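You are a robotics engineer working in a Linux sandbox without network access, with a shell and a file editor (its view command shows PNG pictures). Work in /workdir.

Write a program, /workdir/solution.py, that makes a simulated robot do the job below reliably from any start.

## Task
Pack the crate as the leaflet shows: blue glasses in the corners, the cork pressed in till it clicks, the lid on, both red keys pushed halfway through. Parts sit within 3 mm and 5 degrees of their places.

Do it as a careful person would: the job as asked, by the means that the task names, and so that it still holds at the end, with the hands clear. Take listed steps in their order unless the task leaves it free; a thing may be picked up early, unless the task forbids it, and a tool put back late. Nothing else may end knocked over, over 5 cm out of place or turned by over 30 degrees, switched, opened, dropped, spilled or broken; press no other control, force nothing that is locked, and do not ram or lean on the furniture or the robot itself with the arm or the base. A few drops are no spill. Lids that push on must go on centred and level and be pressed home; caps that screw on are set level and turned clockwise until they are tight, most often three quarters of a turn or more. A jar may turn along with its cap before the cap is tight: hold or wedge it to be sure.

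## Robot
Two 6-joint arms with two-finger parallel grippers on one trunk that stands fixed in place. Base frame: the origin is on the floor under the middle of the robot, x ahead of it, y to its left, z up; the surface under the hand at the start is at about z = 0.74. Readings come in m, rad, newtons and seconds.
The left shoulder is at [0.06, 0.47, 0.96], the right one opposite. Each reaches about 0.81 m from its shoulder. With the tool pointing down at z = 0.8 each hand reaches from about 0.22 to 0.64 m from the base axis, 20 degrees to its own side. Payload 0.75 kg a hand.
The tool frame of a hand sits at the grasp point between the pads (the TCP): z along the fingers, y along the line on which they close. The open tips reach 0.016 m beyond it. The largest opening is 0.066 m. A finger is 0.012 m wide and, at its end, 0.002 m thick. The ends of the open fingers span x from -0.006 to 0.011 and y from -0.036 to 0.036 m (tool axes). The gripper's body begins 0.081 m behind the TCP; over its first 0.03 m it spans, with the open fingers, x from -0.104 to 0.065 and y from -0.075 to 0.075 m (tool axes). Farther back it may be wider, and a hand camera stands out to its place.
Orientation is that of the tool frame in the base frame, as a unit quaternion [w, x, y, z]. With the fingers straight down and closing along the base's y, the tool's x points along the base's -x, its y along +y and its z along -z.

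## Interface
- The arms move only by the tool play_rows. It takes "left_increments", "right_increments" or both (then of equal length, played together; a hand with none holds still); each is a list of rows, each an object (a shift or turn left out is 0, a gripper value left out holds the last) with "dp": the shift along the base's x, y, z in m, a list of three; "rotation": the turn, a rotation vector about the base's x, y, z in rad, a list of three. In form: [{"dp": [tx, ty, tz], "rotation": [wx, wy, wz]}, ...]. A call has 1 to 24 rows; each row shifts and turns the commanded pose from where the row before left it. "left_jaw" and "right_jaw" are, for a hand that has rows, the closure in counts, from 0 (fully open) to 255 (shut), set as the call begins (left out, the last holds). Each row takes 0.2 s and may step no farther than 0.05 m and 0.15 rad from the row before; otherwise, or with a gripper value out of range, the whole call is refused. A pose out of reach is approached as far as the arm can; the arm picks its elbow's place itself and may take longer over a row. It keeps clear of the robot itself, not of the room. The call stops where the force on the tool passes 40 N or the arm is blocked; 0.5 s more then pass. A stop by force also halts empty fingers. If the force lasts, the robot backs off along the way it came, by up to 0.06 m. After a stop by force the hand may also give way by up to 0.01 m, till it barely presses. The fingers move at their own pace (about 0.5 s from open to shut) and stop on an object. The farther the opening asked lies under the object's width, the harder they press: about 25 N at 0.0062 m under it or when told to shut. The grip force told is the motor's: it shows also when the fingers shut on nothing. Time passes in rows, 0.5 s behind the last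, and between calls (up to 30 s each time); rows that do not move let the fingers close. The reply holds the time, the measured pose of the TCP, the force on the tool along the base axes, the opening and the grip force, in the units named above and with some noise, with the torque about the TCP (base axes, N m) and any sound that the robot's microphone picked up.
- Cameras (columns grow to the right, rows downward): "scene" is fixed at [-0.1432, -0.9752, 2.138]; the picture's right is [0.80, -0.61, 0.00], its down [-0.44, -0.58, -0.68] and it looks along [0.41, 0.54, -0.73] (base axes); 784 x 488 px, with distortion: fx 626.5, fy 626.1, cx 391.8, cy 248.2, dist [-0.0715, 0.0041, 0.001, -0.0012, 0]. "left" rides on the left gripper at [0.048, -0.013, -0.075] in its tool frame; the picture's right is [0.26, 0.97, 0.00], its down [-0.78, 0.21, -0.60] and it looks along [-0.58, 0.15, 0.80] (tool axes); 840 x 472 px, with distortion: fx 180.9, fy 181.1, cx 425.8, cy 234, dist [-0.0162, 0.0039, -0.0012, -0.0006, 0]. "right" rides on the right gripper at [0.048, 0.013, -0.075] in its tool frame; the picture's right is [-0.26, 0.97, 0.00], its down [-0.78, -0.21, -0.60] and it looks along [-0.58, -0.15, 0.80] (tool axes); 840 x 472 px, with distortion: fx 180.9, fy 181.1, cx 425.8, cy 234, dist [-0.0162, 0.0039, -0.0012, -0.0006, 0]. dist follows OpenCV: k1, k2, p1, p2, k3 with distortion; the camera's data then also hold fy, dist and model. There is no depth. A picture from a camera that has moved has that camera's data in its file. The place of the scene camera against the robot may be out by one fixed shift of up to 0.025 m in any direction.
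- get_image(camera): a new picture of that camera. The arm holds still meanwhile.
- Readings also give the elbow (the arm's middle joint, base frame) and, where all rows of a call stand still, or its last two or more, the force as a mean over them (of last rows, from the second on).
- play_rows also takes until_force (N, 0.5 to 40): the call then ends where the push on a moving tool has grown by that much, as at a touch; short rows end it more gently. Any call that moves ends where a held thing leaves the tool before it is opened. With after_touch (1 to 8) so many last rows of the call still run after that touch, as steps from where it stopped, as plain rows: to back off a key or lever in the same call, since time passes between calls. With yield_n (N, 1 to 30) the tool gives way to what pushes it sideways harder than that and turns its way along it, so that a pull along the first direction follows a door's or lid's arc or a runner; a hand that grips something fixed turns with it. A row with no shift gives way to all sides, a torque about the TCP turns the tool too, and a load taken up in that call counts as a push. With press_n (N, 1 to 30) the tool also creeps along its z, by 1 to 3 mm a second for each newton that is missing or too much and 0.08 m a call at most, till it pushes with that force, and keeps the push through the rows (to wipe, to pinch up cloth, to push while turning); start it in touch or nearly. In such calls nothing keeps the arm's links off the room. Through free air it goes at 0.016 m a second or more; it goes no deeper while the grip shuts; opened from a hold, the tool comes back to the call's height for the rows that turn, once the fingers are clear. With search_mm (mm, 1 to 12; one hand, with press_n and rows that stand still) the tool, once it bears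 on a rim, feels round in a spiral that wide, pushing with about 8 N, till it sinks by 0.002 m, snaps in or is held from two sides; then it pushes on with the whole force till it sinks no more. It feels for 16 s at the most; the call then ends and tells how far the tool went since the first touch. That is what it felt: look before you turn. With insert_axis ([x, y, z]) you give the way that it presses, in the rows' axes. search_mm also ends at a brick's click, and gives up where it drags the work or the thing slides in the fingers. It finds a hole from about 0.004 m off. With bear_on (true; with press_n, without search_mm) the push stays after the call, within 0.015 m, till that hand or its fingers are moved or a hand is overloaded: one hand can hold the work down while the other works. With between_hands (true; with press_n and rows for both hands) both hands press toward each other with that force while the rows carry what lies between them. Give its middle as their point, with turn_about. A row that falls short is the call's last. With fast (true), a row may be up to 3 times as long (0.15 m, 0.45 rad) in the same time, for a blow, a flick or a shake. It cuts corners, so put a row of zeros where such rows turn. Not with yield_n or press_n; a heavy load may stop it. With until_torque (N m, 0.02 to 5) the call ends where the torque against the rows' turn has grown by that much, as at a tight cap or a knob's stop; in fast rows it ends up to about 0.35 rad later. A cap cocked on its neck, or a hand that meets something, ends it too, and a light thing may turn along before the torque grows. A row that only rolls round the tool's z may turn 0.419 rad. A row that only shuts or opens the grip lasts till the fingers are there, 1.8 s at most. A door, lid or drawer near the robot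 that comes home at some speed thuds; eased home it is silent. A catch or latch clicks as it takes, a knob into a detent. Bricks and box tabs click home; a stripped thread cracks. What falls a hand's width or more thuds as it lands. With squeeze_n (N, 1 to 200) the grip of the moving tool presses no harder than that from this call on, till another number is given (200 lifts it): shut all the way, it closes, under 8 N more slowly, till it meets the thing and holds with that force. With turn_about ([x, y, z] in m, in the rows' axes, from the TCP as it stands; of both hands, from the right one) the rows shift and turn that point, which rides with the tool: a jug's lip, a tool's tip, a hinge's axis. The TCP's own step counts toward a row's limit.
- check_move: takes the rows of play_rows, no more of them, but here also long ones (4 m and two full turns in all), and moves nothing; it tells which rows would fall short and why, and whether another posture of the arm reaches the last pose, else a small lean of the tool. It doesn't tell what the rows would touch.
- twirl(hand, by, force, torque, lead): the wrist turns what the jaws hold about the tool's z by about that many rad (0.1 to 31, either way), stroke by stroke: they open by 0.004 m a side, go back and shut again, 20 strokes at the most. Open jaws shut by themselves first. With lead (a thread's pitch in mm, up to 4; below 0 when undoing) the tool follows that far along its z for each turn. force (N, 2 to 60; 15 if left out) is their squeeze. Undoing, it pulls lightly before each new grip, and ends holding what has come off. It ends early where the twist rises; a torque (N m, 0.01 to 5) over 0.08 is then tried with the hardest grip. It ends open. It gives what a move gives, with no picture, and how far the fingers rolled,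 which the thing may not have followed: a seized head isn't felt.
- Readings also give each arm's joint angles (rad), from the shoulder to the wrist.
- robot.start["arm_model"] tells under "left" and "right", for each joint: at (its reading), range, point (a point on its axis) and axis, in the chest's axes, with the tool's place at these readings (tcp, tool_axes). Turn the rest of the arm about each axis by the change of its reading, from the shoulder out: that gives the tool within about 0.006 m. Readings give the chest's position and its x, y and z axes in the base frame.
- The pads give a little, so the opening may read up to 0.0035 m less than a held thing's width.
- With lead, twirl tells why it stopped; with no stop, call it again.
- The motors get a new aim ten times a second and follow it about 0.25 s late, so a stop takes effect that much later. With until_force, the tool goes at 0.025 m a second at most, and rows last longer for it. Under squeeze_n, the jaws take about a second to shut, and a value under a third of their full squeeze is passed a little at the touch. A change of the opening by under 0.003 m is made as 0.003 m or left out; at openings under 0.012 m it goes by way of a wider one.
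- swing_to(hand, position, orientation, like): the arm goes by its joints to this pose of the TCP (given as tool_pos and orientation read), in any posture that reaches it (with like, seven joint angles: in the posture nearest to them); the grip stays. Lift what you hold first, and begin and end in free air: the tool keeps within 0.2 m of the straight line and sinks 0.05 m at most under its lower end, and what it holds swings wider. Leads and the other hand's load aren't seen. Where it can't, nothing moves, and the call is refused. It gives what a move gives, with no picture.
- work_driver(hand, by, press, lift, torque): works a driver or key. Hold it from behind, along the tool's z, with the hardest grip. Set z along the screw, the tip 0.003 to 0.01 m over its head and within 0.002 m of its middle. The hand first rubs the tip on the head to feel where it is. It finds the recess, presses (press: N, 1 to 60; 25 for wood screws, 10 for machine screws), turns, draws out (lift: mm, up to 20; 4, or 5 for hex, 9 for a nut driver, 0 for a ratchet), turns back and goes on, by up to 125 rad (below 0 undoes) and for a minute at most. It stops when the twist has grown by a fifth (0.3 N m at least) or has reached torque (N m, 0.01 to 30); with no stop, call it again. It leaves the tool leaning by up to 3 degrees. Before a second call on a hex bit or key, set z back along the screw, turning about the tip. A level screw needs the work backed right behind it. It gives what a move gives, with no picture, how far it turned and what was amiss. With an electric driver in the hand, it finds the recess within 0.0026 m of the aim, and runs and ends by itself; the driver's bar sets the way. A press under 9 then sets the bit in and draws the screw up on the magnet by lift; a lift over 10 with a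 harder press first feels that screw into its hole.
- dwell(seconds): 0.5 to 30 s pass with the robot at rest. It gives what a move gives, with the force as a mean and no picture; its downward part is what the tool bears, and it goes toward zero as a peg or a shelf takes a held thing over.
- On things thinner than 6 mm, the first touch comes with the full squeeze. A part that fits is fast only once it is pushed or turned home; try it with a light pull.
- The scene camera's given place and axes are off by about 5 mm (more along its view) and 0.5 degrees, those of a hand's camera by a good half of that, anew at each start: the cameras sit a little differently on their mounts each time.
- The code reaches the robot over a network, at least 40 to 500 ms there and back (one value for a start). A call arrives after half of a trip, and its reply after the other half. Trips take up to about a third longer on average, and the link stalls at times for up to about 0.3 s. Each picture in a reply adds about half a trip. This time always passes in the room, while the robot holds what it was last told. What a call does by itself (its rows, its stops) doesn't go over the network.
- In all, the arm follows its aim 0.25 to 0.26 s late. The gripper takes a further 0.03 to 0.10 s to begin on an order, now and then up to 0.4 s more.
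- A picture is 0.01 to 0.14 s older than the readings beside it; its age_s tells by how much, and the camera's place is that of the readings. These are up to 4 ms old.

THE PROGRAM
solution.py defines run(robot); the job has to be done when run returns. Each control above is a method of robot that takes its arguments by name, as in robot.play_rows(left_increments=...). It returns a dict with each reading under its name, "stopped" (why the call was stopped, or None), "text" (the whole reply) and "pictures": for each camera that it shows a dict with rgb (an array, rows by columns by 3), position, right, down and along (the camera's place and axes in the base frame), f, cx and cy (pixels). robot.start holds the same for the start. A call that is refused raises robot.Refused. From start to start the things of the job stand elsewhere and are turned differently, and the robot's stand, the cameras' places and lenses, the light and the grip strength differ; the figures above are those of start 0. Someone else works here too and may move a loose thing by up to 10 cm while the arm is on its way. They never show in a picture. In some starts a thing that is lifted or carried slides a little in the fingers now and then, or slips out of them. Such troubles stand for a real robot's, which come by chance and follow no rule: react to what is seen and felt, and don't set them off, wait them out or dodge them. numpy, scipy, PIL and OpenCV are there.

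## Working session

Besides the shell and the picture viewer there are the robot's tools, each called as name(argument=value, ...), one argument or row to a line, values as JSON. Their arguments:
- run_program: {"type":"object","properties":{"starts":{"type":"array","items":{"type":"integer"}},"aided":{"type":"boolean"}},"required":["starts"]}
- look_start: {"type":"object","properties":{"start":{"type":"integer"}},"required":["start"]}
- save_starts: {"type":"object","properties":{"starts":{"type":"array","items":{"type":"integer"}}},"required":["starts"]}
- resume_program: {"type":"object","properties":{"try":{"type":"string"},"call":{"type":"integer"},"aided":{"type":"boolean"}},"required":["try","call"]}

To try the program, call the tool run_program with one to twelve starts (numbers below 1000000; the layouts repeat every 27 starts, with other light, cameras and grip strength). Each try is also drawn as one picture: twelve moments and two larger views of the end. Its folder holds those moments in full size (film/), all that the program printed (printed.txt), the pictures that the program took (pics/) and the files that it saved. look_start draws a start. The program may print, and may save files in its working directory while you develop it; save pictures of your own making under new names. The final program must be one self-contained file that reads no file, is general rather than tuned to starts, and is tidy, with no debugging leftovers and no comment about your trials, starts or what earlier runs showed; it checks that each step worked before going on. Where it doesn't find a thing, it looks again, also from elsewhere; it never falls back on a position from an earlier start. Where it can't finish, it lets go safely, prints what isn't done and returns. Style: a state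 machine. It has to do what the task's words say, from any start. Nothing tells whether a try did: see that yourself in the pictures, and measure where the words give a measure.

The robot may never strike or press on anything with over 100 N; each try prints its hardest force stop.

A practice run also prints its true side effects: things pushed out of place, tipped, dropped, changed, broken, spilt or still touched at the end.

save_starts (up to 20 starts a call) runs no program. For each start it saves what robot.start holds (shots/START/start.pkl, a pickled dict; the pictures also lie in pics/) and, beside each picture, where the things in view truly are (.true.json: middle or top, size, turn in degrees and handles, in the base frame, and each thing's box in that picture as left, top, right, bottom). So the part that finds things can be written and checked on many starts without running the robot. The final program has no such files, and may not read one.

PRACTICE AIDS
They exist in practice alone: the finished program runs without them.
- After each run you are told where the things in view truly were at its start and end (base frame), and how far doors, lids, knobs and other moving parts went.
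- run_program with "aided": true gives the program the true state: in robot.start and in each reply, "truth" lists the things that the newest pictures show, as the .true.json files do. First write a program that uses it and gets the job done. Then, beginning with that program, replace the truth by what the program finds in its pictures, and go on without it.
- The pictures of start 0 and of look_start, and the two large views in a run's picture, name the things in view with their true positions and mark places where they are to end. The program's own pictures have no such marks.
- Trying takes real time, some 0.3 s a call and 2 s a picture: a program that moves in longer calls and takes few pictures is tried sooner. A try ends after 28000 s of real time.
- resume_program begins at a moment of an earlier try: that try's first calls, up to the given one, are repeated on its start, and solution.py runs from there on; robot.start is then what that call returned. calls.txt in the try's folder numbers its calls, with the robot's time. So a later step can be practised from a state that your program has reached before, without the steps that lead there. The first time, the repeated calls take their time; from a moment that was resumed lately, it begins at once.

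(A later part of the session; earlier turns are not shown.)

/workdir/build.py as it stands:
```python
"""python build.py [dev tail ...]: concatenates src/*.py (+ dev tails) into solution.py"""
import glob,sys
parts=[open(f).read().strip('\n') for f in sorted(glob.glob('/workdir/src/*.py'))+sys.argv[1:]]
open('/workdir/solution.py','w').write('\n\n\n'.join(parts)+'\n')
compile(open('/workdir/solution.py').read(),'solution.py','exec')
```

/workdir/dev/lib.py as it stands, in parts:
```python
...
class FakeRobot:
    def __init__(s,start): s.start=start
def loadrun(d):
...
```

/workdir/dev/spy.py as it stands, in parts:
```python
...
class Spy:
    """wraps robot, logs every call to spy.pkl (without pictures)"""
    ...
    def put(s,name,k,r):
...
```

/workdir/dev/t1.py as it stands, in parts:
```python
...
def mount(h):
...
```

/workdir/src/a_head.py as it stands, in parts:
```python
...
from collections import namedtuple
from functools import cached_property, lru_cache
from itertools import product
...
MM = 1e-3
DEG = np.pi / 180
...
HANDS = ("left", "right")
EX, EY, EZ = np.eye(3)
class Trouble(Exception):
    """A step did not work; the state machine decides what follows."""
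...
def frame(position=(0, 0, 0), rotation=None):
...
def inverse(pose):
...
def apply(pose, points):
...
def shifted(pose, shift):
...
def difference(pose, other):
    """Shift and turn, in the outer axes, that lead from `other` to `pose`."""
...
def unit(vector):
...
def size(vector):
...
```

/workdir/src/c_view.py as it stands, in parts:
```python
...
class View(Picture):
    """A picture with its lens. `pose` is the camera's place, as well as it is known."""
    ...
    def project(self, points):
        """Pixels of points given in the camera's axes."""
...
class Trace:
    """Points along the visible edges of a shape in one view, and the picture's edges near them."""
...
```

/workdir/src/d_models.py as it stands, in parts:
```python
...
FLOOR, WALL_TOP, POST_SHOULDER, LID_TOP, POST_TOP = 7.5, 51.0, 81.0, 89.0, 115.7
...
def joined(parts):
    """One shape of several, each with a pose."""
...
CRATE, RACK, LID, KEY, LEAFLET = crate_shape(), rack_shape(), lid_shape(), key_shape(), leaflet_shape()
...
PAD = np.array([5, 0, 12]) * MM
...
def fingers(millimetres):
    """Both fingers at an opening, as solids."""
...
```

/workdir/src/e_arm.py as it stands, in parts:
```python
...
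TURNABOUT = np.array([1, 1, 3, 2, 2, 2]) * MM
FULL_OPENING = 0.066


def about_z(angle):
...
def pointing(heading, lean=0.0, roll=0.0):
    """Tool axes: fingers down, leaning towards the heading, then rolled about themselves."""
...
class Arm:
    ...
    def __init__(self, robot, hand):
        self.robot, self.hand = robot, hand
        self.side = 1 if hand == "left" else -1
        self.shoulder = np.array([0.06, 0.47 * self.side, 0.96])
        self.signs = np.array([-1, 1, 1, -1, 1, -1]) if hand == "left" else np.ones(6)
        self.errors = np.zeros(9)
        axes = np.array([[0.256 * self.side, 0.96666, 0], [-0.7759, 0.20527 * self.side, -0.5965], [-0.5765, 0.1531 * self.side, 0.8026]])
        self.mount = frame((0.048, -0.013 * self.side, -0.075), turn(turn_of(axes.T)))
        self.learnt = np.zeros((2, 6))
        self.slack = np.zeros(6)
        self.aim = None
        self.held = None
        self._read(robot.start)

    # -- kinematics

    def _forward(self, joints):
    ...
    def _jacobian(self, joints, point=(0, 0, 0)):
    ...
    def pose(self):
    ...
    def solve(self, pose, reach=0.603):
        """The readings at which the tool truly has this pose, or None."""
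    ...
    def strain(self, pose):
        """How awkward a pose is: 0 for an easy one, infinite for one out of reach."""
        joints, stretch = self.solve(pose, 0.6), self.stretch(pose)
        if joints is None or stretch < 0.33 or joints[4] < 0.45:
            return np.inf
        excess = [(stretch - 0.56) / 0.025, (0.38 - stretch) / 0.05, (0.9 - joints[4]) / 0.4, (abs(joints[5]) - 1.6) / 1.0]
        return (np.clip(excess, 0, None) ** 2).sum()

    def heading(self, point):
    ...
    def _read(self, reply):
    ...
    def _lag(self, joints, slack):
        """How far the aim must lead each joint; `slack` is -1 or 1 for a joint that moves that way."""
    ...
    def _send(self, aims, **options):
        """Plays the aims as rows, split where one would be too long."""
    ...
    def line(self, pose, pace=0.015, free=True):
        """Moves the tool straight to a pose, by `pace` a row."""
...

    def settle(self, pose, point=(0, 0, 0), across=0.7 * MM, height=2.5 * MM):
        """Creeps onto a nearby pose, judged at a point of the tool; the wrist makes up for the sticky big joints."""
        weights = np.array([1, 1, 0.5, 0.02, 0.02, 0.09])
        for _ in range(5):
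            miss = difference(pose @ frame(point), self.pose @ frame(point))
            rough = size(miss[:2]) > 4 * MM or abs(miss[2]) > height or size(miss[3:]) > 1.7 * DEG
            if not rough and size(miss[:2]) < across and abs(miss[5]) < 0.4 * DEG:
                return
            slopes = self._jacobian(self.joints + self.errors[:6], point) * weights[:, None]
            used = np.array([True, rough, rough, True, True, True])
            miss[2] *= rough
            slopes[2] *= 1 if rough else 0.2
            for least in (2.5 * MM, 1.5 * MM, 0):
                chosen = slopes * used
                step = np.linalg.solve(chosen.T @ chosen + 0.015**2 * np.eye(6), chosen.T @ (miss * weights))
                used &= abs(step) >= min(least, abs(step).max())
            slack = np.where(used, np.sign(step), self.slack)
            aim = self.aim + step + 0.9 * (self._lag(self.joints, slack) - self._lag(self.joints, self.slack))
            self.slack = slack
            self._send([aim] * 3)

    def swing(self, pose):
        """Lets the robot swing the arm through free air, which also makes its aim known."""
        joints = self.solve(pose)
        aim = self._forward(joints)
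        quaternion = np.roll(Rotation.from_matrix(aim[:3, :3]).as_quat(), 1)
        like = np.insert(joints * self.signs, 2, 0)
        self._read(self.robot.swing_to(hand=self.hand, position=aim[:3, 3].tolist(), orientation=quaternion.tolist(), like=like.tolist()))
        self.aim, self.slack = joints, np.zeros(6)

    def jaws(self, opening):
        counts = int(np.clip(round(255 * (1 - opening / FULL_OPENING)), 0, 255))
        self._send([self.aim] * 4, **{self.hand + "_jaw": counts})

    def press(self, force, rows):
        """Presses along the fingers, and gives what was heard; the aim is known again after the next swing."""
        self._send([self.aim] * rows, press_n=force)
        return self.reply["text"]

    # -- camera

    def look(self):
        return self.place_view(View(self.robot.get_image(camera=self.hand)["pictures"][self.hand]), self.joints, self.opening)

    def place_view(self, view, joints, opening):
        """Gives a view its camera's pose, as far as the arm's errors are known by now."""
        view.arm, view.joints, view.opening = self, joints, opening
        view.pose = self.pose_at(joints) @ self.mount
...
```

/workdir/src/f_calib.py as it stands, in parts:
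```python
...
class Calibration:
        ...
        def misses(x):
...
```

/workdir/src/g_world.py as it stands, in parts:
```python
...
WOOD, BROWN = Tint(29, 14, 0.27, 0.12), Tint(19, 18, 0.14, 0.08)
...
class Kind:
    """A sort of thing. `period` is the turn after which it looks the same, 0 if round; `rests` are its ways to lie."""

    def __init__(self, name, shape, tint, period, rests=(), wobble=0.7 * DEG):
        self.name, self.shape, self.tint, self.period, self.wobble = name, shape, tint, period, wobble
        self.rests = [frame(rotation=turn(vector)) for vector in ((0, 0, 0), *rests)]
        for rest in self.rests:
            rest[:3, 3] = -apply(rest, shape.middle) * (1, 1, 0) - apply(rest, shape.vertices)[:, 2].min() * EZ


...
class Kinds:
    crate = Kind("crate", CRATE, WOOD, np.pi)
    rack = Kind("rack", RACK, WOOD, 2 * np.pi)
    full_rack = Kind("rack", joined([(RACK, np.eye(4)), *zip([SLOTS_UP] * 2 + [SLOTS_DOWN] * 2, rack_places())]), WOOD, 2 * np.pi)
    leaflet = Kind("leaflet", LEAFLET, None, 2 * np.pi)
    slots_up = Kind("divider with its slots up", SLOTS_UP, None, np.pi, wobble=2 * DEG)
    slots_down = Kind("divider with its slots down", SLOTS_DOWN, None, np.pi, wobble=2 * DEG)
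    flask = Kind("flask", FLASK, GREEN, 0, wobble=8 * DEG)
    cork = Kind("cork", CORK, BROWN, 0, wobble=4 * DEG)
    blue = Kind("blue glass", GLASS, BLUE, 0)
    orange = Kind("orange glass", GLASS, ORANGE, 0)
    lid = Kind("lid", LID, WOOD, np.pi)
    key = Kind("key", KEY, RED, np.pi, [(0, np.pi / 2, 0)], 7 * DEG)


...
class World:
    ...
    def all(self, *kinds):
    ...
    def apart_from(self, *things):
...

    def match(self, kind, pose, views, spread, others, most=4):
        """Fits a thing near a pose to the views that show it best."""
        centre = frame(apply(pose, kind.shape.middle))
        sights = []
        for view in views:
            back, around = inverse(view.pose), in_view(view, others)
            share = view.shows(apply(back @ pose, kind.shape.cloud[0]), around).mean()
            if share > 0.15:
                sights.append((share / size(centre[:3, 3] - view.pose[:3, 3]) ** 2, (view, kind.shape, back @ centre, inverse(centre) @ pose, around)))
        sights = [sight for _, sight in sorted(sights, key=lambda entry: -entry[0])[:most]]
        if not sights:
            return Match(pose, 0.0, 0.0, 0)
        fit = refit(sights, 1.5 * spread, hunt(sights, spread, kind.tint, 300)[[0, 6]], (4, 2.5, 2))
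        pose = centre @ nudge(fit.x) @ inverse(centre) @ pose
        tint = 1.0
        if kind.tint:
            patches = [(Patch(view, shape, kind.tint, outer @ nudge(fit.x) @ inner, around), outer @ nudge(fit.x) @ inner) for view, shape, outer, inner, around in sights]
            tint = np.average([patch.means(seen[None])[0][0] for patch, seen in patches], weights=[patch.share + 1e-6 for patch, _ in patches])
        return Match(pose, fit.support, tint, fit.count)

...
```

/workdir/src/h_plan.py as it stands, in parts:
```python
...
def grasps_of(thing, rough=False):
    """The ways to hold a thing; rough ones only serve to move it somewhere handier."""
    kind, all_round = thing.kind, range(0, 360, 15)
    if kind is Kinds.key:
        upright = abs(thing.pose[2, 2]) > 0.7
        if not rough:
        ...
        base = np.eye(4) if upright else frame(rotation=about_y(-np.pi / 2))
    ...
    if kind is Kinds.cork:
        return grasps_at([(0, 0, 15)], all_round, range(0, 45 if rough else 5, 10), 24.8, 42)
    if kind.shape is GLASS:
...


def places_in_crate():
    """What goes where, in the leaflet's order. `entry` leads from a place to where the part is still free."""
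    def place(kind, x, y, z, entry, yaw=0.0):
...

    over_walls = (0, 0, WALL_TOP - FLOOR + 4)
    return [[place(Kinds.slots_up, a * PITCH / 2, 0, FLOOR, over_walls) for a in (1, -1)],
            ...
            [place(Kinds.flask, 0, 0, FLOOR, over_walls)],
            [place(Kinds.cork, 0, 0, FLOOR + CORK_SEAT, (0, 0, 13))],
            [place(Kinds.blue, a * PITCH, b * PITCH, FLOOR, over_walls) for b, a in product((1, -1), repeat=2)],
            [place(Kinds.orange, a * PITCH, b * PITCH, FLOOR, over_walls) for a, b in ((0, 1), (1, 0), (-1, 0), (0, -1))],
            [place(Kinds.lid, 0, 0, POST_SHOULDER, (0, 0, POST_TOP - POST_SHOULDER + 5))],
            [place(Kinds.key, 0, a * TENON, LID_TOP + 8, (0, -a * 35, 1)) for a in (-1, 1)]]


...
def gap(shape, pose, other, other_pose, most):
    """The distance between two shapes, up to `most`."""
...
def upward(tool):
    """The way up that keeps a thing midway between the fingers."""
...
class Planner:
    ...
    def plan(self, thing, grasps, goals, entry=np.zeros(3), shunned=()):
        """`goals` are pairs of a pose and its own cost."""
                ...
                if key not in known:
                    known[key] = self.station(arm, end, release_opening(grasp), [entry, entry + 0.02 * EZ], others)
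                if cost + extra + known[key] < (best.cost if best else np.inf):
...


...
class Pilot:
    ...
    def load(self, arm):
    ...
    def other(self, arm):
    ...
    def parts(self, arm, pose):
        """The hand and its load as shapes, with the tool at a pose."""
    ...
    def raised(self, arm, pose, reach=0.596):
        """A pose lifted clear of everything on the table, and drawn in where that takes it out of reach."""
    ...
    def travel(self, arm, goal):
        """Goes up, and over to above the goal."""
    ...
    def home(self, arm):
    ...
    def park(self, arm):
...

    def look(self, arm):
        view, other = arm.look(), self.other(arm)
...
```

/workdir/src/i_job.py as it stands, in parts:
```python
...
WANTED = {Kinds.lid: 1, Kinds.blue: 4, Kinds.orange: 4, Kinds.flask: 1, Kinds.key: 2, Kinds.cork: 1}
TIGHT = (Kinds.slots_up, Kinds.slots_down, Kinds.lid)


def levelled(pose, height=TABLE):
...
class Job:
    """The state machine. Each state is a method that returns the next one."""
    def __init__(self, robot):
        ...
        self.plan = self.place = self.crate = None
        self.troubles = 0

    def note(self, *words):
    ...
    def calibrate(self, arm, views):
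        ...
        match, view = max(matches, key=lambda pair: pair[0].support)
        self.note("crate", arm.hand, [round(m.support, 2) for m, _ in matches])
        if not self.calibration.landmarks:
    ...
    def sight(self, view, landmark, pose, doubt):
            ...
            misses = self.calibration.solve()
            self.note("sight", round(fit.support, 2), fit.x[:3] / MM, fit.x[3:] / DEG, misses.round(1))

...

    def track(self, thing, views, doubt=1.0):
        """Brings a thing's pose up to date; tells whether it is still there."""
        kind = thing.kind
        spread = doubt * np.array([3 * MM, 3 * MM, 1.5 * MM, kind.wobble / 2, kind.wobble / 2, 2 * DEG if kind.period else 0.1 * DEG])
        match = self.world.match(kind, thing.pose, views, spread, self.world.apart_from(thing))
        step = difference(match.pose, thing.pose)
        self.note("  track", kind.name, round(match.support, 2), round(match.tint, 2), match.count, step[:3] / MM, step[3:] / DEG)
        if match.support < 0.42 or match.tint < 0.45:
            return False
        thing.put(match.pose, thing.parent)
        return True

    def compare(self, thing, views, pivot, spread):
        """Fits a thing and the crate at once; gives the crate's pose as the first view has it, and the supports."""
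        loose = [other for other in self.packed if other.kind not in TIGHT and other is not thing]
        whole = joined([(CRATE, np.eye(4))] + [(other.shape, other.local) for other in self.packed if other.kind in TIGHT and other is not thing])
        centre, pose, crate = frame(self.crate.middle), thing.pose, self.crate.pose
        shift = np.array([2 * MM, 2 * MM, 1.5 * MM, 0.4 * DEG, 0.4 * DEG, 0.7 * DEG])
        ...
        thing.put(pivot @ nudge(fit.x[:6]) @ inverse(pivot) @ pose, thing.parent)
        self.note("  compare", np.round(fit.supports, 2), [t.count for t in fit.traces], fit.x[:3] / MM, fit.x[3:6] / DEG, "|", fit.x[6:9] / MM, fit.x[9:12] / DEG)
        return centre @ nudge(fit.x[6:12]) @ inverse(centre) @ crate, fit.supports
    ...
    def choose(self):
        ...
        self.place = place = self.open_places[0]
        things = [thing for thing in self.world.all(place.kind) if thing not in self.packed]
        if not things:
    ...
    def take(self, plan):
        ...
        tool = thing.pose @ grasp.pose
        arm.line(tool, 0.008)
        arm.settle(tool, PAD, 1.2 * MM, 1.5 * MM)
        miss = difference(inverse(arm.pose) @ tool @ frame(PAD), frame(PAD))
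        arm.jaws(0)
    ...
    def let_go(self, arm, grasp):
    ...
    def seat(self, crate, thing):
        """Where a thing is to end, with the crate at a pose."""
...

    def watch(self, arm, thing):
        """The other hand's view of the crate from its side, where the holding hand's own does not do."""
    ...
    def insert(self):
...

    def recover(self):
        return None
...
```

```bash
cd /workdir && cat $(ls -d runs/* | tail -1)/log.txt
```

```text
stair 0
[[ 2  4  4  7  9  9 12 15 18 19 19 19 17 15 14 12 12  9  8  6]
 [ 1  1  1  2  2  2  3  2  3  3  3  4  4  4  3  4  4  4  4  4]
 [ 0  0  0  1  0  0  0  0  0  0  0  0  1  2  2  2  2  2  2  2]
 [ 0  0  0  0  0  0  0  0 -2 -2 -2 -2 -2 -2 -2 -2 -2 -2 -2 -2]
 [-2 -2 -2 -2 -3 -3 -3 -3 -4 -3 -3 -3 -3 -3 -3 -3 -3 -2 -2 -2]
 [-4 -4 -4 -2  0 -4 -4 -2  0 -2 -2 -2 -2 -4  0 -2 -2  0  0  0]]
stair 3
[[ 0  0  0  0  0  0  0 -2 -2 -3 -3 -3 -4 -4 -4 -4 -4 -4 -3 -4]
 [ 0  0  1  1  1  1  2  2  3  2  2  2  2  3  3  3  3  3  3  3]
 [ 0 -1 -1 -3 -8 -8 -9 -6 -4  0 -1 -1 -2 -2 -2 -2 -1 -1 -1 -1]
 [ 0  0  0  0  7  7  7 14 14 19 19 19 12 12 12  5  5  5  4  5]
 [ 1  0  1  4  9  8  9  0 -1 -1  0  0  4  4  2 -1 -2 -2 -2 -2]
 [ 0  0  0  0  0  0  0  0  0 -2 -2 -2  0  0  0  0  0  0  0  0]]
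stair 4
[[ 0  0  0  0  1  1  0  1  1  0  1  1  1  1  1  1  1  1  1  1]
 [ 0  0  0  0  0  0  0 -1  0  0 -1  0  0  0  0  0  0  0  0  0]
 [ 1  3  2  4  4  5  6  7  7  8  9  9  8  7  7  7  7  6  4  4]
 [ 0 -7 -8 -8 -9 -9 -9 -9 -9 -9 -9 -8 -8 -8 -9 -9 -9 -9 -8 -8]
 [-1  2  3  1  5  5  6  8  9  9  8 14 14 14  8  8  8  8  7 -2]
 [ 0  2  2  2  2  2  2  2  2  2  2  2  2  2  2  2  2  2  2  2]]
stair 5
[[ 0  0  0  0  0  0  0  0  0  0  0  0  0  0  0  0  0  0  0  0]
 [ 0  0  0  0  1  1  1  1  1  1  1  1  1  1  1  1  1  1  1  1]
 [ 1  1  1  2  1  1  1  1  1  1  1  1  1  1  1  1  0  0  0 -1]
 [ 0  0  0  0  0  0  0  0  0  0  0  0  0  0  0  0  0  0  0  0]
 [-1 -1 -1 -1 -2 -2 -2 -2 -2 -2 -2 -2 -2 -2 -2 -2 -2 -2 -2  5]
 [ 0  0  0  0  7  7  7  7 14 14 14 14 14 14 14  7  7  7  7  1]]
all 3 [  -0.5   -3.1   -3.1    2.4   -1.5   -0.6] [   1.6    0.7    2.6]
all 3 [   0.0   -4.9   -4.4    0.6   -0.2   -0.6] [   1.6    0.9    1.3]
all 3 [   0.1   -3.5   -8.2    2.2    6.4   -0.6] [   1.4    0.4    0.9]
all 3 [   0.9   -1.0   -6.0    2.5    1.7    1.4] [   0.9    0.4    2.8]
all 3 [   2.4  -14.0   13.3    4.3   -6.6    2.4] [   1.0   -2.6    1.8]
  creep [   2.3  -14.2   12.1    4.3   -5.8    2.4] [   1.0   -2.4    1.3]
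  creep [   2.2  -14.4   11.8    4.3   -6.9    2.4] [   0.9   -2.1    1.1]
  creep [   2.1  -14.9   11.0    4.2   -6.5    2.4] [   0.9   -1.9    0.6]
  creep [   1.9  -15.4    9.4    4.1   -5.7    2.4] [   0.9   -1.6   -0.1]
all 8 [   3.9   -6.4    0.4    0.2   -4.0    2.4] [  -0.0   -0.3    1.9]
all 8 [   0.8  -10.7   11.8    2.5   -9.3   -2.6] [   1.8   -1.4    3.0]
all 8 [  -0.0   -3.0   -0.9    2.2   -2.3   -4.6] [   1.6    0.2    3.3]
all 8 [   4.5  -10.2   10.2   -2.6   -5.1    1.4] [   1.1   -2.2    2.8]
all 8 [   0.8   -7.3    2.0   -0.5   -5.8    2.4] [   1.6    0.4    1.9]
  creep [   0.6   -7.9    2.3   -0.6   -6.3    2.4] [   1.7    0.5    1.7]
  creep [   0.5   -8.1    2.1   -0.6   -6.4    2.4] [   1.7    0.6    1.5]
  creep [   0.6   -8.6    2.2   -0.6   -6.0    2.4] [   1.7    0.5    1.3]
  creep [   0.5   -8.9    2.0   -0.6   -6.1    2.4] [   1.7    0.6    1.1]
vert 4 [  -0.8   -7.0   10.0   -0.7  -11.9    2.4] [   2.8   -0.1    4.4]
vert 4 [  -1.4   -4.3    1.8   -0.9   -1.5    1.4] [   3.1    0.0    3.4]
vert 4 [  -2.1   -3.4   -0.1   -0.5   -2.4    1.4] [   3.1    0.7    3.3]
vert 4 [  -1.9   -1.4   -3.7   -0.4    2.1    1.4] [   3.0    0.6    3.3]
vert 4 [  -1.4   -3.2    1.3   -1.0   -5.0    1.4] [   2.8    0.7    3.8]
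  creep [  -1.5   -4.1    1.0   -1.0   -5.3    1.4] [   2.8    0.9    3.3]
  creep [  -1.5   -4.3   -0.3   -1.0   -4.6    1.4] [   2.7    1.1    2.8]
  creep [  -1.3   -4.8   -0.7   -0.9   -4.7    1.4] [   2.5    1.2    2.4]
  creep [  -1.3   -5.5   -0.8   -0.9   -5.4    1.4] [   2.4    1.4    2.0]
press 6 [   1.7   -0.9   -8.3   -3.0    2.1   -0.7] [   0.5   -1.9   -3.0] [0.09, 0.13, 1.35] [   0.0   -0.5   -0.3    0.0   -0.0    0.0]
press 9 [   1.6   -3.5   -8.9   -3.1    2.5   -0.7] [   0.3   -1.3   -7.5] [-0.33, 0.62, 1.12] [   0.0   -0.5   -0.3    0.0   -0.0    0.0]
press 12 [   0.8   -2.5   -8.8   -3.3    3.7   -0.7] [   0.9   -1.6   -9.9] [0.05, 0.07, 1.33] [   0.0   -0.5   -0.3    0.0   -0.0    0.0]
press 15 [   1.2   -2.3   -9.6   -3.2    2.7   -0.7] [   0.5   -1.3  -13.0] [0.02, 0.58, 1.1] [   0.0   -0.5   -0.3    0.0   -0.0    0.0]
press 18 [   1.1    0.7  -10.4   -3.2    3.0   -0.7] [   0.7   -1.6  -14.7] [0.07, 0.16, 1.12] [   0.0   -0.5   -0.3    0.0   -0.0    0.0]
press 21 [   0.9    5.5  -10.4   -3.3   -2.4   -0.7] [   0.8   -1.5  -15.2] [-1.31, 3.6, 8.4] [   0.0   -0.5   -0.3    0.0   -0.0    0.0]
press 24 [   0.9   11.6  -10.9   -3.3   -7.9   -0.7] [   0.8   -1.5  -15.2] [-2.96, 6.56, 12.86] [   0.0   -0.5   -0.3    0.0   -0.0    0.0]
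press 27 [   0.8   17.4  -10.8   -3.3  -13.6   -0.7] [   0.9   -1.6  -15.2] [-4.55, 9.79, 17.15] [   0.0   -0.5   -0.3    0.0   -0.0    0.0]
press 30 [   1.2   23.7  -11.4   -5.2  -19.1   -0.7] [   1.0   -1.6  -15.1] [-5.84, 12.66, 21.42] [   0.0   -0.5   -0.3    0.0   -0.0    0.0]
press 33 [   1.1   30.1  -12.6   -5.2  -23.9    1.3] [   1.1   -1.6  -15.1] [-6.97, 16.68, 26.42] [   0.0   -0.5   -0.3    0.0   -0.0    0.0]
press 36 [   1.0   36.2  -13.2   -5.3  -29.0    1.3] [   1.2   -1.7  -15.1] [-8.33, 20.31, 30.75] [   0.0   -0.5   -0.3    0.0   -0.0    0.0]
```

```bash
cd /workdir
python - <<'E'
s=open('src/e_arm.py').read()
a=s.index('    def settle(self'); b=s.index('    def swing(self')
new='''    def edge(self, pose, point, onward=np.zeros(3)):
        """One small step: onward by the big joints, while the wrist takes out the sideways miss at a point of the tool."""
        miss = difference(pose @ frame(point), self.pose @ frame(point))
        slopes = self._jacobian(self.joints + self.errors[:6], point)
        step = np.linalg.solve(slopes.T @ slopes + 0.02**2 * np.eye(6), slopes.T @ np.r_[onward, 0, 0, 0])
        wrist, wanted = slopes[[0, 1, 5], 3:] * [[1], [1], [0.1]], miss[[0, 1, 5]] * (1, 1, 0.1)
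        step[3:] += 0.75 * np.linalg.solve(wrist.T @ wrist + 0.03**2 * np.eye(3), wrist.T @ wanted).clip(-0.02, 0.02)
        aim = self.aim + step
        self._send([aim - FLICK, aim, aim])

'''
s=s[:a]+new+s[b:]
s=s.replace('FULL_OPENING = 0.066','FULL_OPENING = 0.066\nFLICK = np.array([0, 0, 0, 0, 0, 0.017])  # more than the dead band of the robot\'s own solver, which then solves anew')
open('src/e_arm.py','w').write(s)
E
cat > dev/x3.py <<'E'
import sys,time,pickle,traceback,os; sys.path.insert(0,'/workdir/dev')
from spy import Spy
np.set_printoptions(precision=1,suppress=True,linewidth=200,formatter={'float':lambda x:'%5.1f'%x})
def run(robot):
    robot=Spy(robot); log=open('log.txt','w'); job=Job(robot); L,R=job.arms; U=np.repeat([MM,DEG],3)
    def note(*w): print(*w,file=log,flush=True)
    for a in job.arms: a.swing(job.pilot.home(a))
    P=frame((.27,0,.90),pointing(-90*DEG,0)); job.pilot.travel(L,shifted(P,.03*EZ)); L.line(P)
    A=L.solve(P); A=A+L._lag(A,np.array([1,1,1,1,-1,1]))
    for name,off,rows in (('all',np.array([-14,-70,-30,-16,40,-16]),3),):
        for k in range(6):
            L._send([A+off*MM]*3+[A+off*MM*(1-(i+1)/rows) for i in range(rows)]+[A-FLICK,A,A]); note(name,rows,(A-L.joints)/MM,difference(L.pose,P)[:3]/MM)
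    rng=np.random.default_rng(0); pt=np.array([5,0,42])*MM
    for arm,hd,ln in ((L,-90,0),(L,0,10),(L,-60,20),(R,45,10),(R,90,30)):
        job.pilot.park(job.pilot.other(arm))
        for k in range(2):
            P=frame((.30+rng.uniform(-.03,.03),rng.uniform(-.03,.03),.89),pointing(hd*DEG,ln*DEG)); job.pilot.travel(arm,shifted(P,.05*EZ)); arm.line(shifted(P,.012*EZ),.012)
            out=[difference(arm.pose@frame(pt),P@frame(pt))/U]
            for i in range(8): arm.edge(P,pt,-.002*EZ*(i not in (4,5))); out.append(difference(arm.pose@frame(pt),P@frame(pt))/U)
            out=np.array(out); note(arm.hand,hd,ln,'x',out[:,0],'y',out[:,1]); note('      z',out[:,2],'yaw',out[:,5],'tilt',out[-1,3:5])
    job.pilot.park(R); L.jaws(0); Q=frame((.27,0,.76),pointing(-60*DEG,0)); job.pilot.travel(L,Q); L.line(Q); 
    for i in range(4): L.edge(Q,PAD,-.002*EZ)
    A=L.aim; J=L._jacobian(L.joints)
    for F in (0,5,10,15,20,25,30):
        L._send([A-F*J[2]/np.array([240,240,200,140,140,100])]*4); note('press',F,(L.aim-L.joints)/MM,difference(L.pose,Q)/U,L.reply.get('left_mean force'))
    L._send([A]*3); L.line(shifted(Q,.05*EZ))
E
python build.py dev/x3.py
```

```text
(no output)
```

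run_program(
  starts=[5],
)

```text
start 5: the program crashed; ended at 217 s after 125 calls; force stops 1, the hardest at 44 N; side effects: none; picture: runs/011_start5/film.png
truly, at the start (base frame, m): plywood crate middle [0.491, 0.024, 0.798], turned -87.0 degrees; crate lid middle [0.702, -0.256, 0.757], turned -89.0 degrees; card divider middle [0.528, 0.31, 0.769], turned -90.0 degrees; card divider middle [0.562, 0.31, 0.769], turned -90.0 degrees; card divider middle [0.596, 0.31, 0.769], turned -90.0 degrees; card divider middle [0.63, 0.31, 0.769], turned -90.0 degrees; green flask middle [0.449, 0.356, 0.777], turned 20.0 degrees; red lid key middle [0.372, 0.189, 0.748], turned 104.0 degrees; red lid key middle [0.63, 0.138, 0.748], turned 77.0 degrees; blue cordial glass middle [0.53, -0.153, 0.779], turned 94.0 degrees; blue cordial glass middle [0.535, -0.219, 0.779], turned 94.0 degrees; blue cordial glass middle [0.54, -0.285, 0.779], turned 94.0 degrees; blue cordial glass middle [0.545, -0.351, 0.779], turned 94.0 degrees; orange cordial glass middle [0.465, -0.158, 0.779], turned 94.0 degrees; orange cordial glass middle [0.469, -0.224, 0.779], turned 94.0 degrees; orange cordial glass middle [0.474, -0.29, 0.779], turned 94.0 degrees
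truly, at the end (base frame, m): plywood crate middle [0.491, 0.024, 0.798], turned -87.0 degrees; crate lid middle [0.702, -0.256, 0.757], turned -89.0 degrees; card divider middle [0.528, 0.31, 0.769], turned -90.0 degrees; card divider middle [0.562, 0.31, 0.769], turned -90.0 degrees; card divider middle [0.596, 0.31, 0.769], turned -90.0 degrees; card divider middle [0.63, 0.31, 0.769], turned -90.0 degrees; green flask middle [0.449, 0.356, 0.777], turned 20.0 degrees; red lid key middle [0.372, 0.189, 0.748], turned 104.0 degrees; red lid key middle [0.63, 0.138, 0.748], turned 77.0 degrees; blue cordial glass middle [0.53, -0.153, 0.779], turned 94.0 degrees; blue cordial glass middle [0.535, -0.219, 0.779], turned 94.0 degrees; blue cordial glass middle [0.54, -0.285, 0.779], turned 94.0 degrees; blue cordial glass middle [0.545, -0.351, 0.779], turned 94.0 degrees; orange cordial glass middle [0.465, -0.158, 0.779], turned 94.0 degrees; orange cordial glass middle [0.469, -0.224, 0.779], turned 94.0 degrees; orange cordial glass middle [0.474, -0.29, 0.779], turned 94.0 degrees
Traceback (most recent call last):
  File "solution.py", line 1655, in run
    L._send([A-F*J[2]/np.array([240,240,200,140,140,100])]*4); note('press',F,(L.aim-L.joints)/MM,difference(L.pose,Q)/U,L.reply.get('left_mean force'))
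    ~~~~~~~^^^^^^^^^^^^^^^^^^^^^^^^^^^^^^^^^^^^^^^^^^^^^^^^^^
  File "solution.py", line 715, in _send
    raise Trouble(f"the {self.hand} arm was stopped: {self.reply['stopped']}")
<run_path>.Trouble: the left arm was stopped: stopped in row 4 (left hand): the force on the tool passed its limit at 44 N (the readings are from after the stop); the commanded pose is now the measured one
```

```bash
cd /workdir && cat $(ls -d runs/* | tail -1)/log.txt
```

```text
all 3 [  1.2  -7.3   3.8  -0.4  -7.0   1.4] [  1.5   0.1   2.4]
all 3 [  1.7  -2.3  -0.1  -0.9  -4.9   4.4] [  1.2   0.3   3.9]
all 3 [  0.7  -7.5   3.6   0.5  -5.0  -0.6] [  1.7  -0.2   2.3]
all 3 [  2.0 -10.9   7.4   0.2  -8.2   4.4] [  1.2  -0.6   1.6]
all 3 [  1.3 -10.4   4.7   0.7  -4.6  -0.6] [  1.5  -0.5   1.1]
all 3 [  1.9  -9.9   3.8   2.1  -2.7   2.4] [  1.0  -0.9   1.1]
left -90 0 x [ -1.0   0.5   0.4   0.3   0.2  -0.3  -0.3  -0.3   0.1] y [  0.2  -0.3  -0.2   0.1   0.1   0.7   0.7   0.6  -0.4]
      z [  7.9   6.8   6.3   5.5   3.6  -0.8  -1.0  -1.1  -1.4] yaw [ -0.4   0.0   0.3  -0.0   0.0   0.1  -0.1  -0.2   0.1] tilt [  0.3  -0.5]
left -90 0 x [ -0.4   0.1   0.5   0.9  -0.6  -1.0   0.5   1.4  -0.7] y [ -0.2   0.1  -0.3   0.1  -0.2   0.7   1.0  -1.7  -0.1]
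      z [ 13.7   9.4   6.1   5.7   3.7   1.0   2.8   0.5   0.4] yaw [  0.1   0.2  -0.1  -0.1  -0.2   0.1   0.0   0.1   0.0] tilt [ -0.1   0.6]
left 0 10 x [ -1.4  -0.9  -0.5  -0.5  -0.4  -0.2   1.1   0.7   0.7] y [ -1.8  -0.4  -0.3   1.4   0.7   0.1   0.1   0.4  -0.8]
      z [ 12.0   9.6   8.1   5.0   2.5   1.9   1.6  -0.5  -1.2] yaw [ -0.1   0.2  -0.5   0.2  -0.0  -0.3   0.4   0.0  -0.1] tilt [  0.2  -0.8]
left 0 10 x [  0.7   0.4   1.0   1.4  -0.3  -0.5   0.7  -0.4   0.3] y [ -0.3   1.9   0.6  -0.8  -0.5  -0.0   1.5  -1.3   0.3]
      z [ 13.1   8.7   7.4   5.9   1.5   1.2   1.3   0.4  -1.6] yaw [ -0.1   0.5   0.1   0.5  -0.2   0.0  -0.0   0.1  -0.0] tilt [ -0.2   0.6]
left -60 20 x [  1.1  -1.4  -0.1  -0.4  -0.3  -0.4   0.7  -0.1   0.2] y [  0.1   0.4  -0.3   1.0   0.3   0.9   0.3   0.7  -1.8]
      z [ 12.9   9.3   6.8   5.3   3.5   3.1   2.9   0.1   0.5] yaw [ -0.0   0.0   0.1  -0.3  -0.0   0.4   0.2  -0.4  -0.1] tilt [ -0.7   0.0]
left -60 20 x [ -0.8   0.5   0.2   0.7  -0.8  -0.7   0.1   0.8   0.3] y [  1.1   0.9   0.9  -1.9   0.0  -0.6   0.0  -0.0  -0.2]
      z [ 11.4   7.2   3.4   2.9  -0.6  -0.5  -0.7  -2.6  -3.6] yaw [  0.2   0.4   0.0   0.0   0.1   0.2  -0.2   0.0  -0.2] tilt [  0.2   0.0]
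right 45 10 x [ -1.5  -1.7  -0.7   0.2   0.2   0.1   0.1   0.1  -0.8] y [  0.1   0.4   0.1   0.6   0.1   0.1  -0.2  -0.2   1.0]
      z [ 12.4   7.3   5.4   4.5   3.3   2.6   2.1   1.3  -1.9] yaw [  0.0  -0.1   0.1  -0.1   0.4  -0.0   0.1   0.1  -0.0] tilt [ -0.2  -0.5]
right 45 10 x [ -1.9  -1.7  -0.9   1.0   0.8   0.3  -0.1  -0.5   0.5] y [ -1.3  -0.6   0.3   0.2   0.3   0.3   0.4  -0.5  -0.1]
      z [ 11.3   6.4   5.1   3.1   1.1   0.3   0.1  -1.7  -3.1] yaw [ -0.2   0.3   0.3  -0.1  -0.1   0.0   0.1   0.3  -0.6] tilt [ -0.0  -0.2]
right 90 30 x [  1.3   0.5   0.4   0.2  -0.2  -0.3  -1.1  -0.1   1.2] y [  0.9   0.7  -0.7  -1.0  -0.7  -1.1   0.2  -0.5   0.2]
      z [ 13.5  11.1   8.4   6.6   4.2   2.7   3.3  -0.1  -0.6] yaw [  0.1   0.2  -0.0  -0.2   0.2  -0.2   0.0  -0.1  -0.0] tilt [  0.2  -0.0]
right 90 30 x [ -0.9   0.2  -0.4   0.3  -0.2  -1.1  -0.8   0.3   0.3] y [ -0.3   0.4  -0.1   1.2   0.4  -0.0  -1.5  -0.6   0.2]
      z [ 11.9  10.7   6.4   6.0   3.8   2.7   0.7   0.0  -1.7] yaw [  0.2   0.1   0.1   0.0   0.3   0.2   0.1  -0.4  -0.1] tilt [ -0.1  -0.5]
press 0 [ -3.4   0.5  -3.6  -6.1 -16.2   3.2] [  1.1   1.5  -5.0  -0.4   0.8  -0.3] [-0.62, 6.33, 14.17]
press 5 [ -2.8  12.0   1.2  -7.8 -14.1   4.2] [  1.1   1.5  -5.0  -0.4   0.7  -0.3] [-0.13, 4.55, 18.62]
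press 10 [ -4.2  24.2   4.3  -4.2 -10.3   3.2] [  1.2   1.6  -5.0  -0.6   0.8  -0.2] [0.74, 2.38, 22.66]
press 15 [ -2.7  34.7  10.7  -8.6 -10.2   6.2] [  1.2   1.6  -5.1  -0.5   0.6  -0.2] [0.72, 2.58, 27.89]
press 20 [ -2.9  46.0  15.9  -8.6  -8.5   6.2] [  1.3   1.6  -5.1  -0.5   0.6  -0.2] [0.83, 2.84, 34.85]
```

```bash
cd /workdir && python - <<'E'
s=open('src/e_arm.py').read()
a=s.index('    def edge(self'); b=s.index('    def swing(self')
new='''    def creep(self, pose, point, across=0.9 * MM, lever=0.03):
        """Comes down onto a pose in small steps, while the wrist takes out the sideways miss at a point of the tool."""
        scale = np.array([1, 1, 0.1])
        for _ in range(11):
            miss = difference(pose @ frame(point), self.pose @ frame(point))
            if miss[2] > -1.2 * MM and size(miss[:2]) + lever * abs(miss[5]) < across:
                break
            slopes = self._jacobian(self.joints + self.errors[:6], point)
            onward = np.r_[miss[:2] * (size(miss[:2]) > 3 * MM), np.clip(miss[2] + 0.8 * MM, -2.5 * MM, 0), 0, 0, 0]
            step = np.linalg.solve(slopes.T @ slopes + 0.02**2 * np.eye(6), slopes.T @ onward)
            wrist, wanted = slopes[[0, 1, 5], 3:] * scale[:, None], (miss - onward)[[0, 1, 5]] * scale
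            step[3:] += 0.6 * np.linalg.solve(wrist.T @ wrist + 0.03**2 * np.eye(3), wrist.T @ wanted).clip(-0.02, 0.02)
            aim = self.aim + step
            self._send([aim - FLICK, aim, aim])
            across += 0.05 * MM

    def press(self, force, point):
        """Bears straight down at a point of the tool for a moment; gives what was heard."""
        rest = self.aim
        give = -force * self._jacobian(self.joints + self.errors[:6], point)[2] / STIFFNESS
        self._send([rest + give * min(k / 8, 1) for k in range(1, 12)])
        pressed = self.reply
        self._send([rest + give * share for share in (0.6, 0.3, 0, 0)])
        return pressed

'''
s=s[:a]+new+s[b:]
a=s.index('    def press(self, force, rows)'); b=s.index('    # -- camera')
s=s[:a]+s[b:]
s=s.replace("FULL_OPENING = 0.066","STIFFNESS = np.array([240, 240, 200, 140, 140, 100])\nFULL_OPENING = 0.066")
s=s.replace('''        self._read(robot.start)
''','''        self._read(robot.start)
        self.told_mount = inverse(self._forward(self.joints)) @ View(robot.start["pictures"][hand]).pose
''').replace("        self.held = None\n","")
s=s.replace('''        return self.place_view(View(self.robot.get_image(camera=self.hand)["pictures"][self.hand]), self.joints, self.opening)
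''','''        view = View(self.robot.get_image(camera=self.hand)["pictures"][self.hand])
        crept = difference(view.pose @ inverse(self.told_mount), self._forward(self.joints))
        self.joints = self.joints + np.linalg.pinv(self._jacobian(self.joints), 0.01) @ crept
        self.view = self.place_view(view, self.joints, self.opening)
        return view
''').replace("        self.aim = None\n","        self.aim = self.view = None\n")
s=s.replace("stretch < 0.33 or","stretch < 0.27 or")
open('src/e_arm.py','w').write(s)

s=open('src/g_world.py').read()
s=s.replace('''    def match(self, kind, pose, views, spread, others, most=4):
        """Fits a thing near a pose to the views that show it best."""
''','''    def whole(self, thing, without=None):
        """A thing and those that sit tightly in it, and the shape that they make together."""
        group = [thing] + [other for other in self.things if other.parent is thing and other.kind.tight and other is not without]
        return group, joined([(thing.shape, np.eye(4))] + [(other.shape, other.local) for other in group[1:]]) if group[1:] else thing.shape

    def match(self, kind, pose, views, spread, others, most=4):
        """Fits a thing near a pose to the views that show it best."""
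''')
s=s.replace("def __init__(self, name, shape, tint, period, rests=(), wobble=0.7 * DEG):","def __init__(self, name, shape, tint, period, rests=(), wobble=0.7 * DEG, tight=False):")
s=s.replace("self.period, self.wobble = name, shape, tint, period, wobble","self.period, self.wobble, self.tight = name, shape, tint, period, wobble, tight")
s=s.replace("np.pi, wobble=2 * DEG)","np.pi, tight=True)").replace('Kind("lid", LID, WOOD, np.pi)','Kind("lid", LID, WOOD, np.pi, tight=True)')
open('src/g_world.py','w').write(s)

s=open('src/h_plan.py').read()
s=s.replace("WALL_TOP - FLOOR + 4)","WALL_TOP - FLOOR)").replace("(0, 0, 13))]","(0, 0, 8))]").replace("POST_TOP - POST_SHOULDER + 5)","POST_TOP - POST_SHOULDER)").replace("(0, -a * 35, 1)","(0, -a * 35, 0)")
s=s.replace("to where the part is still free","to where the part comes free").replace("[entry, entry + 0.02 * EZ]","[entry, entry + 0.025 * EZ]")
s=s.replace("range(0, 45 if rough else 5, 10), 24.8, 42)","range(0, 45 if rough else 25, 10), 24.8, 42)")
s=s.replace('''    def look(self, arm):''','''    def post(self, arm, thing, tools):
        """Takes an idle hand to where it best sees what the other one holds at the first of some poses."""
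        worker, view = self.other(arm), copy(arm.view)
        busy = [part for tool in tools for part in self.parts(worker, tool)]
        pose = tools[0] @ thing.local
        target = apply(pose, thing.shape.middle)
        hiding = busy[:2] + [(other.shape, other.pose) for other in self.world.things if size(other.middle - target) < 0.15 and other is not thing]
        view.screens = [(fingers(round(arm.opening / MM)), inverse(arm.mount))]
        own = unit(target - apply(tools[0], worker.mount[:3, 3]))

        def worth(tool):
            strain, back = arm.strain(tool), inverse(tool @ arm.mount)
            if strain > 3 or (abs(view.project(apply(back, target)) - view.centre + (0, 100)) > (330, 110)).any():
                return 0
            count = Trace(view, thing.shape, back @ pose, [(shape, back @ at) for shape, at in hiding], 4.0).count
            return count * (1.1 - (own @ unit(target - inverse(back)[:3, 3])) ** 2) / (1 + 0.1 * strain)

        options = [(1.4 * worth(arm.pose), arm.pose)]
        for bearing, distance, aside, lean in product(np.arange(-150, 151, 20) * DEG, (0.17, 0.21, 0.25, 0.29), (-1, 0, 1), (15 * DEG, 40 * DEG)):
            bearing += arm.heading(target)
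            axes = pointing(bearing + aside * 50 * DEG, lean)
            tool = self.raised(arm, frame(target - distance * about_z(bearing)[:, 0] - axes @ arm.mount[:3, 3], axes))
            options.append((worth(tool), tool))
        for value, tool in sorted(options, key=lambda option: -option[0]):
            if value > 0 and min(gap(*part, *obstacle, 0.035) for part in self.parts(arm, tool) for obstacle in busy) >= 0.035:
                if tool is not options[0][1]:
                    self.travel(arm, tool)
                return True
        return False

    def look(self, arm):''')
open('src/h_plan.py','w').write(s)

s=open('src/a_head.py').read()
s=s.replace("from functools","from copy import copy\nfrom functools")
open('src/a_head.py','w').write(s)

s=open('src/i_job.py').read()
s=s.replace("TIGHT = (Kinds.slots_up, Kinds.slots_down, Kinds.lid)\n","")
a=s.index('    def track(self'); b=s.index('    def compare(self')
s=s[:a]+'''    def track(self, thing, views, doubt=1.0):
        """Brings a thing's pose up to date; tells whether it is still there."""
        thing = thing.parent if thing.parent and thing.kind.tight else thing
        kind = copy(thing.kind)
        group, kind.shape = self.world.whole(thing)
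        spread = doubt * np.array([3.5 * MM, 3.5 * MM, 1.5 * MM, kind.wobble / 2, kind.wobble / 2, 2 * DEG if kind.period else 0.1 * DEG])
        match = self.world.match(kind, thing.pose, views, spread, self.world.apart_from(*group))
        step = difference(match.pose, thing.pose)
        self.note("  track", kind.name, round(match.support, 2), round(match.tint, 2), match.count, step[:3] / MM, step[3:] / DEG)
        if match.support < 0.42 or match.tint < 0.45:
            return False
        thing.put(match.pose, thing.parent)
        return True

'''+s[b:]
a=s.index('        loose = [other for'); b=s.index('        centre, pose, crate = ')
s=s[:a]+'''        group, whole = self.world.whole(self.crate, thing)
        loose = [other for other in self.packed if other not in group and other is not thing]
'''+s[b:]
s=s.replace('''        arm.line(tool, 0.008)
        arm.settle(tool, PAD, 1.2 * MM, 1.5 * MM)
''','''        arm.line(shifted(tool, 6 * MM * upward(tool)), 0.008)
        arm.creep(tool, PAD, 1.5 * MM)
''')
a=s.index('    def watch(self'); b=s.index('    def recover(self')
s=s[:a]+'''    def both_views(self):
        return [self.pilot.look(arm) for arm in [self.plan.arm] + [self.pilot.other(self.plan.arm)] * self.watched]

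    def measure_hold(self, doubt):
        """Looks how the part sits in the fingers; gives the tool's pose at which it will be seated."""
        arm, thing = self.plan.arm, self.plan.thing
        if abs(arm.opening - self.plan.grasp.width) > 4 * MM:
            raise Trouble(f"the {thing.kind.name} has slipped from the fingers")
        spread = doubt * np.array([2.5 * MM, 0.5 * MM, 2.5 * MM, 1 * DEG, 3 * DEG, 1 * DEG])
        crate, supports = self.compare(thing, self.both_views(), arm.pose @ frame(PAD), spread)
        self.crate.put(levelled(crate))
        return self.seat(crate, thing) @ inverse(thing.local)

    def insert(self):
        arm, thing, place = self.plan.arm, self.plan.thing, self.place
        entry, U = self.crate.pose[:3, :3] @ place.entry, np.repeat([MM, DEG], 3)
        tool = self.seat(self.crate.pose, thing) @ inverse(thing.local)
        hover = shifted(tool, entry + 9 * MM * EZ)
        self.pilot.travel(arm, shifted(hover, 0.012 * EZ))
        self.watched = self.pilot.post(self.pilot.other(arm), thing, [hover, tool, arm.pose])
        self.note("  watcher", self.pilot.other(arm).pose[:3, 3] / MM, self.pilot.other(arm).pose[:3, 2])
        tool = self.measure_hold(1.0)
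        lever = 0.01 + thing.shape.radius * bool(thing.kind.period)
        for attempt in range(4):
            arm.line(shifted(tool, entry + 9 * MM * EZ), 0.012)
            tool = self.measure_hold(0.5)
            brink = shifted(tool, entry + 2.5 * MM * EZ * (entry[2] > 0))
            n = self.robot.n
            arm.creep(brink, thing.local[:3, 3], lever=lever)
            self.note("  brink", self.robot.n - n, difference(thing.pose, brink @ thing.local) / U)
            probe = shifted(tool, entry - min(9 * MM, 0.7 * size(entry)) * unit(entry))
            arm.line(shifted(arm.pose, difference(probe, arm.pose)[:3] @ unit(entry) * unit(entry)), 0.003, free=False)
            self.note("  probe", difference(thing.pose, probe @ thing.local) / U, arm.force)
            before = thing.local
            if thing.kind.tight:
                tool = self.measure_hold(0.7)
                self.note("  probed", difference(thing.pose, shifted(tool, entry - 9 * MM * unit(entry)) @ thing.local) / U)
            if difference(arm.pose, probe)[:3] @ unit(entry) < 4 * MM and size(difference(thing.local, before)[3:]) < 1.5 * DEG:
                break
            arm.line(shifted(arm.pose, 0.02 * unit(entry)), 0.006)
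        else:
            raise Trouble(f"the {thing.kind.name} does not go in")
        arm.line(shifted(tool, -1.0 * MM * EZ * (entry[2] > 0)), 0.005, free=False)
        self.note("  seated", difference(thing.pose, tool @ thing.local) / U, arm.force, arm.opening / MM, arm.reply["text"].split("elbow")[-1][-200:].replace("\\n", " ") * (thing.kind is Kinds.cork))
        if thing.kind is Kinds.cork:
            for force in (12, 20, 28):
                reply = arm.press(force, thing.local[:3, 3])
                self.note("  pressed", force, difference(thing.pose, tool @ thing.local) / U, reply[arm.hand + "_mean force"], list(reply), reply["text"].split("elbow")[-1][-200:].replace("\\n", " "))
        thing.put(self.seat(self.crate.pose, thing), self.crate)
        self.let_go(arm, self.plan.grasp)
        return self.check

    def check(self):
        thing = self.plan.thing
        spread = np.array([1.5 * MM] * 3 + [1 * DEG] * 3)
        crate, supports = self.compare(thing, self.both_views(), frame(thing.middle), spread)
        miss = difference(thing.pose, self.seat(crate, thing))
        self.note("  check", miss / np.repeat([MM, DEG], 3))
        thing.local = inverse(crate) @ (self.seat(crate, thing) if thing.kind.tight else thing.pose)
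        self.crate.put(levelled(crate))
        self.packed.append(thing)
        self.open_places.pop(0)
        return self.choose

'''+s[b:]
s=s.replace("things = [thing for thing in self.world.all(place.kind) if thing not in self.packed]","things = [thing for thing in self.world.all(place.kind) if thing not in self.packed]")
s=s.replace("        self.troubles = 0\n","        self.troubles, self.watched = 0, False\n")
s=s.replace("[round(m.support, 2) for m, _ in matches]","np.array([m.support * 100 for m, _ in matches])")
s=s.replace("fit.x[3:] / DEG, misses.round(1))","fit.x[3:] / DEG, misses.max().round(1))")
s=s.replace('''self.note("  compare", np.round(fit.supports, 2), [t.count for t in fit.traces], fit.x[:3] / MM, fit.x[3:6] / DEG, "|", fit.x[6:9] / MM, fit.x[9:12] / DEG)''','''self.note("  compare", *["%d/%d" % (100 * s, t.count) for s, t in zip(fit.supports, fit.traces)], *(fit.x.reshape(3, 6) / np.repeat([MM, DEG], 3)))''')
open('src/i_job.py','w').write(s)
s=open('dev/lib.py').read()
s=s.replace("    def __init__(s,start): s.start=start","    def __init__(s,start,d='/workdir/runs/008_start6'): s.start={**start,'pictures':{h:{**json.load(open(f'{d}/pics/000_{h}.json')),'rgb':np.full((472,840,3),99,np.uint8)} for h in HANDS}}")
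open('dev/lib.py','w').write(s)
E
cat > dev/x2.py <<'E'
import sys,time,pickle,traceback,os; sys.path.insert(0,'/workdir/dev')
from spy import Spy
np.set_printoptions(precision=1,suppress=True,linewidth=200,formatter={'float':lambda x:'%.1f'%x})
def run(robot):
    robot=Spy(robot); log=open('log.txt','w'); job=Job(robot)
    def note(*w): print('%4d %3d %4.0f'%(robot.n,robot.pics,robot.last['time']),*w,file=log,flush=True)
    job.note=note
    try: job.run()
    except Exception: note(traceback.format_exc())
    note('END cpu',time.process_time())
E
ls runs/009_start0/pics | head -8; cat runs/009_start0/pics/000_left.json | cut -c1-400; python build.py dev/x2.py
```

```text
000_left.json
000_left.png
000_right.json
000_right.png
000_scene.json
000_scene.png
005_left.json
005_left.png
{"position": [0.2857, 0.1068, 1.0764], "right": [-0.2547, 0.9669, 0.0113], "down": [0.7799, 0.1985, 0.5936], "along": [0.5717, 0.16, -0.8047], "f": 180.9, "cx": 425.8, "cy": 234.0, "fy": 181.1, "dist": [-0.0162, 0.0039, -0.0012, -0.0006, 0], "model": "radial", "age_s": 0.074}
```

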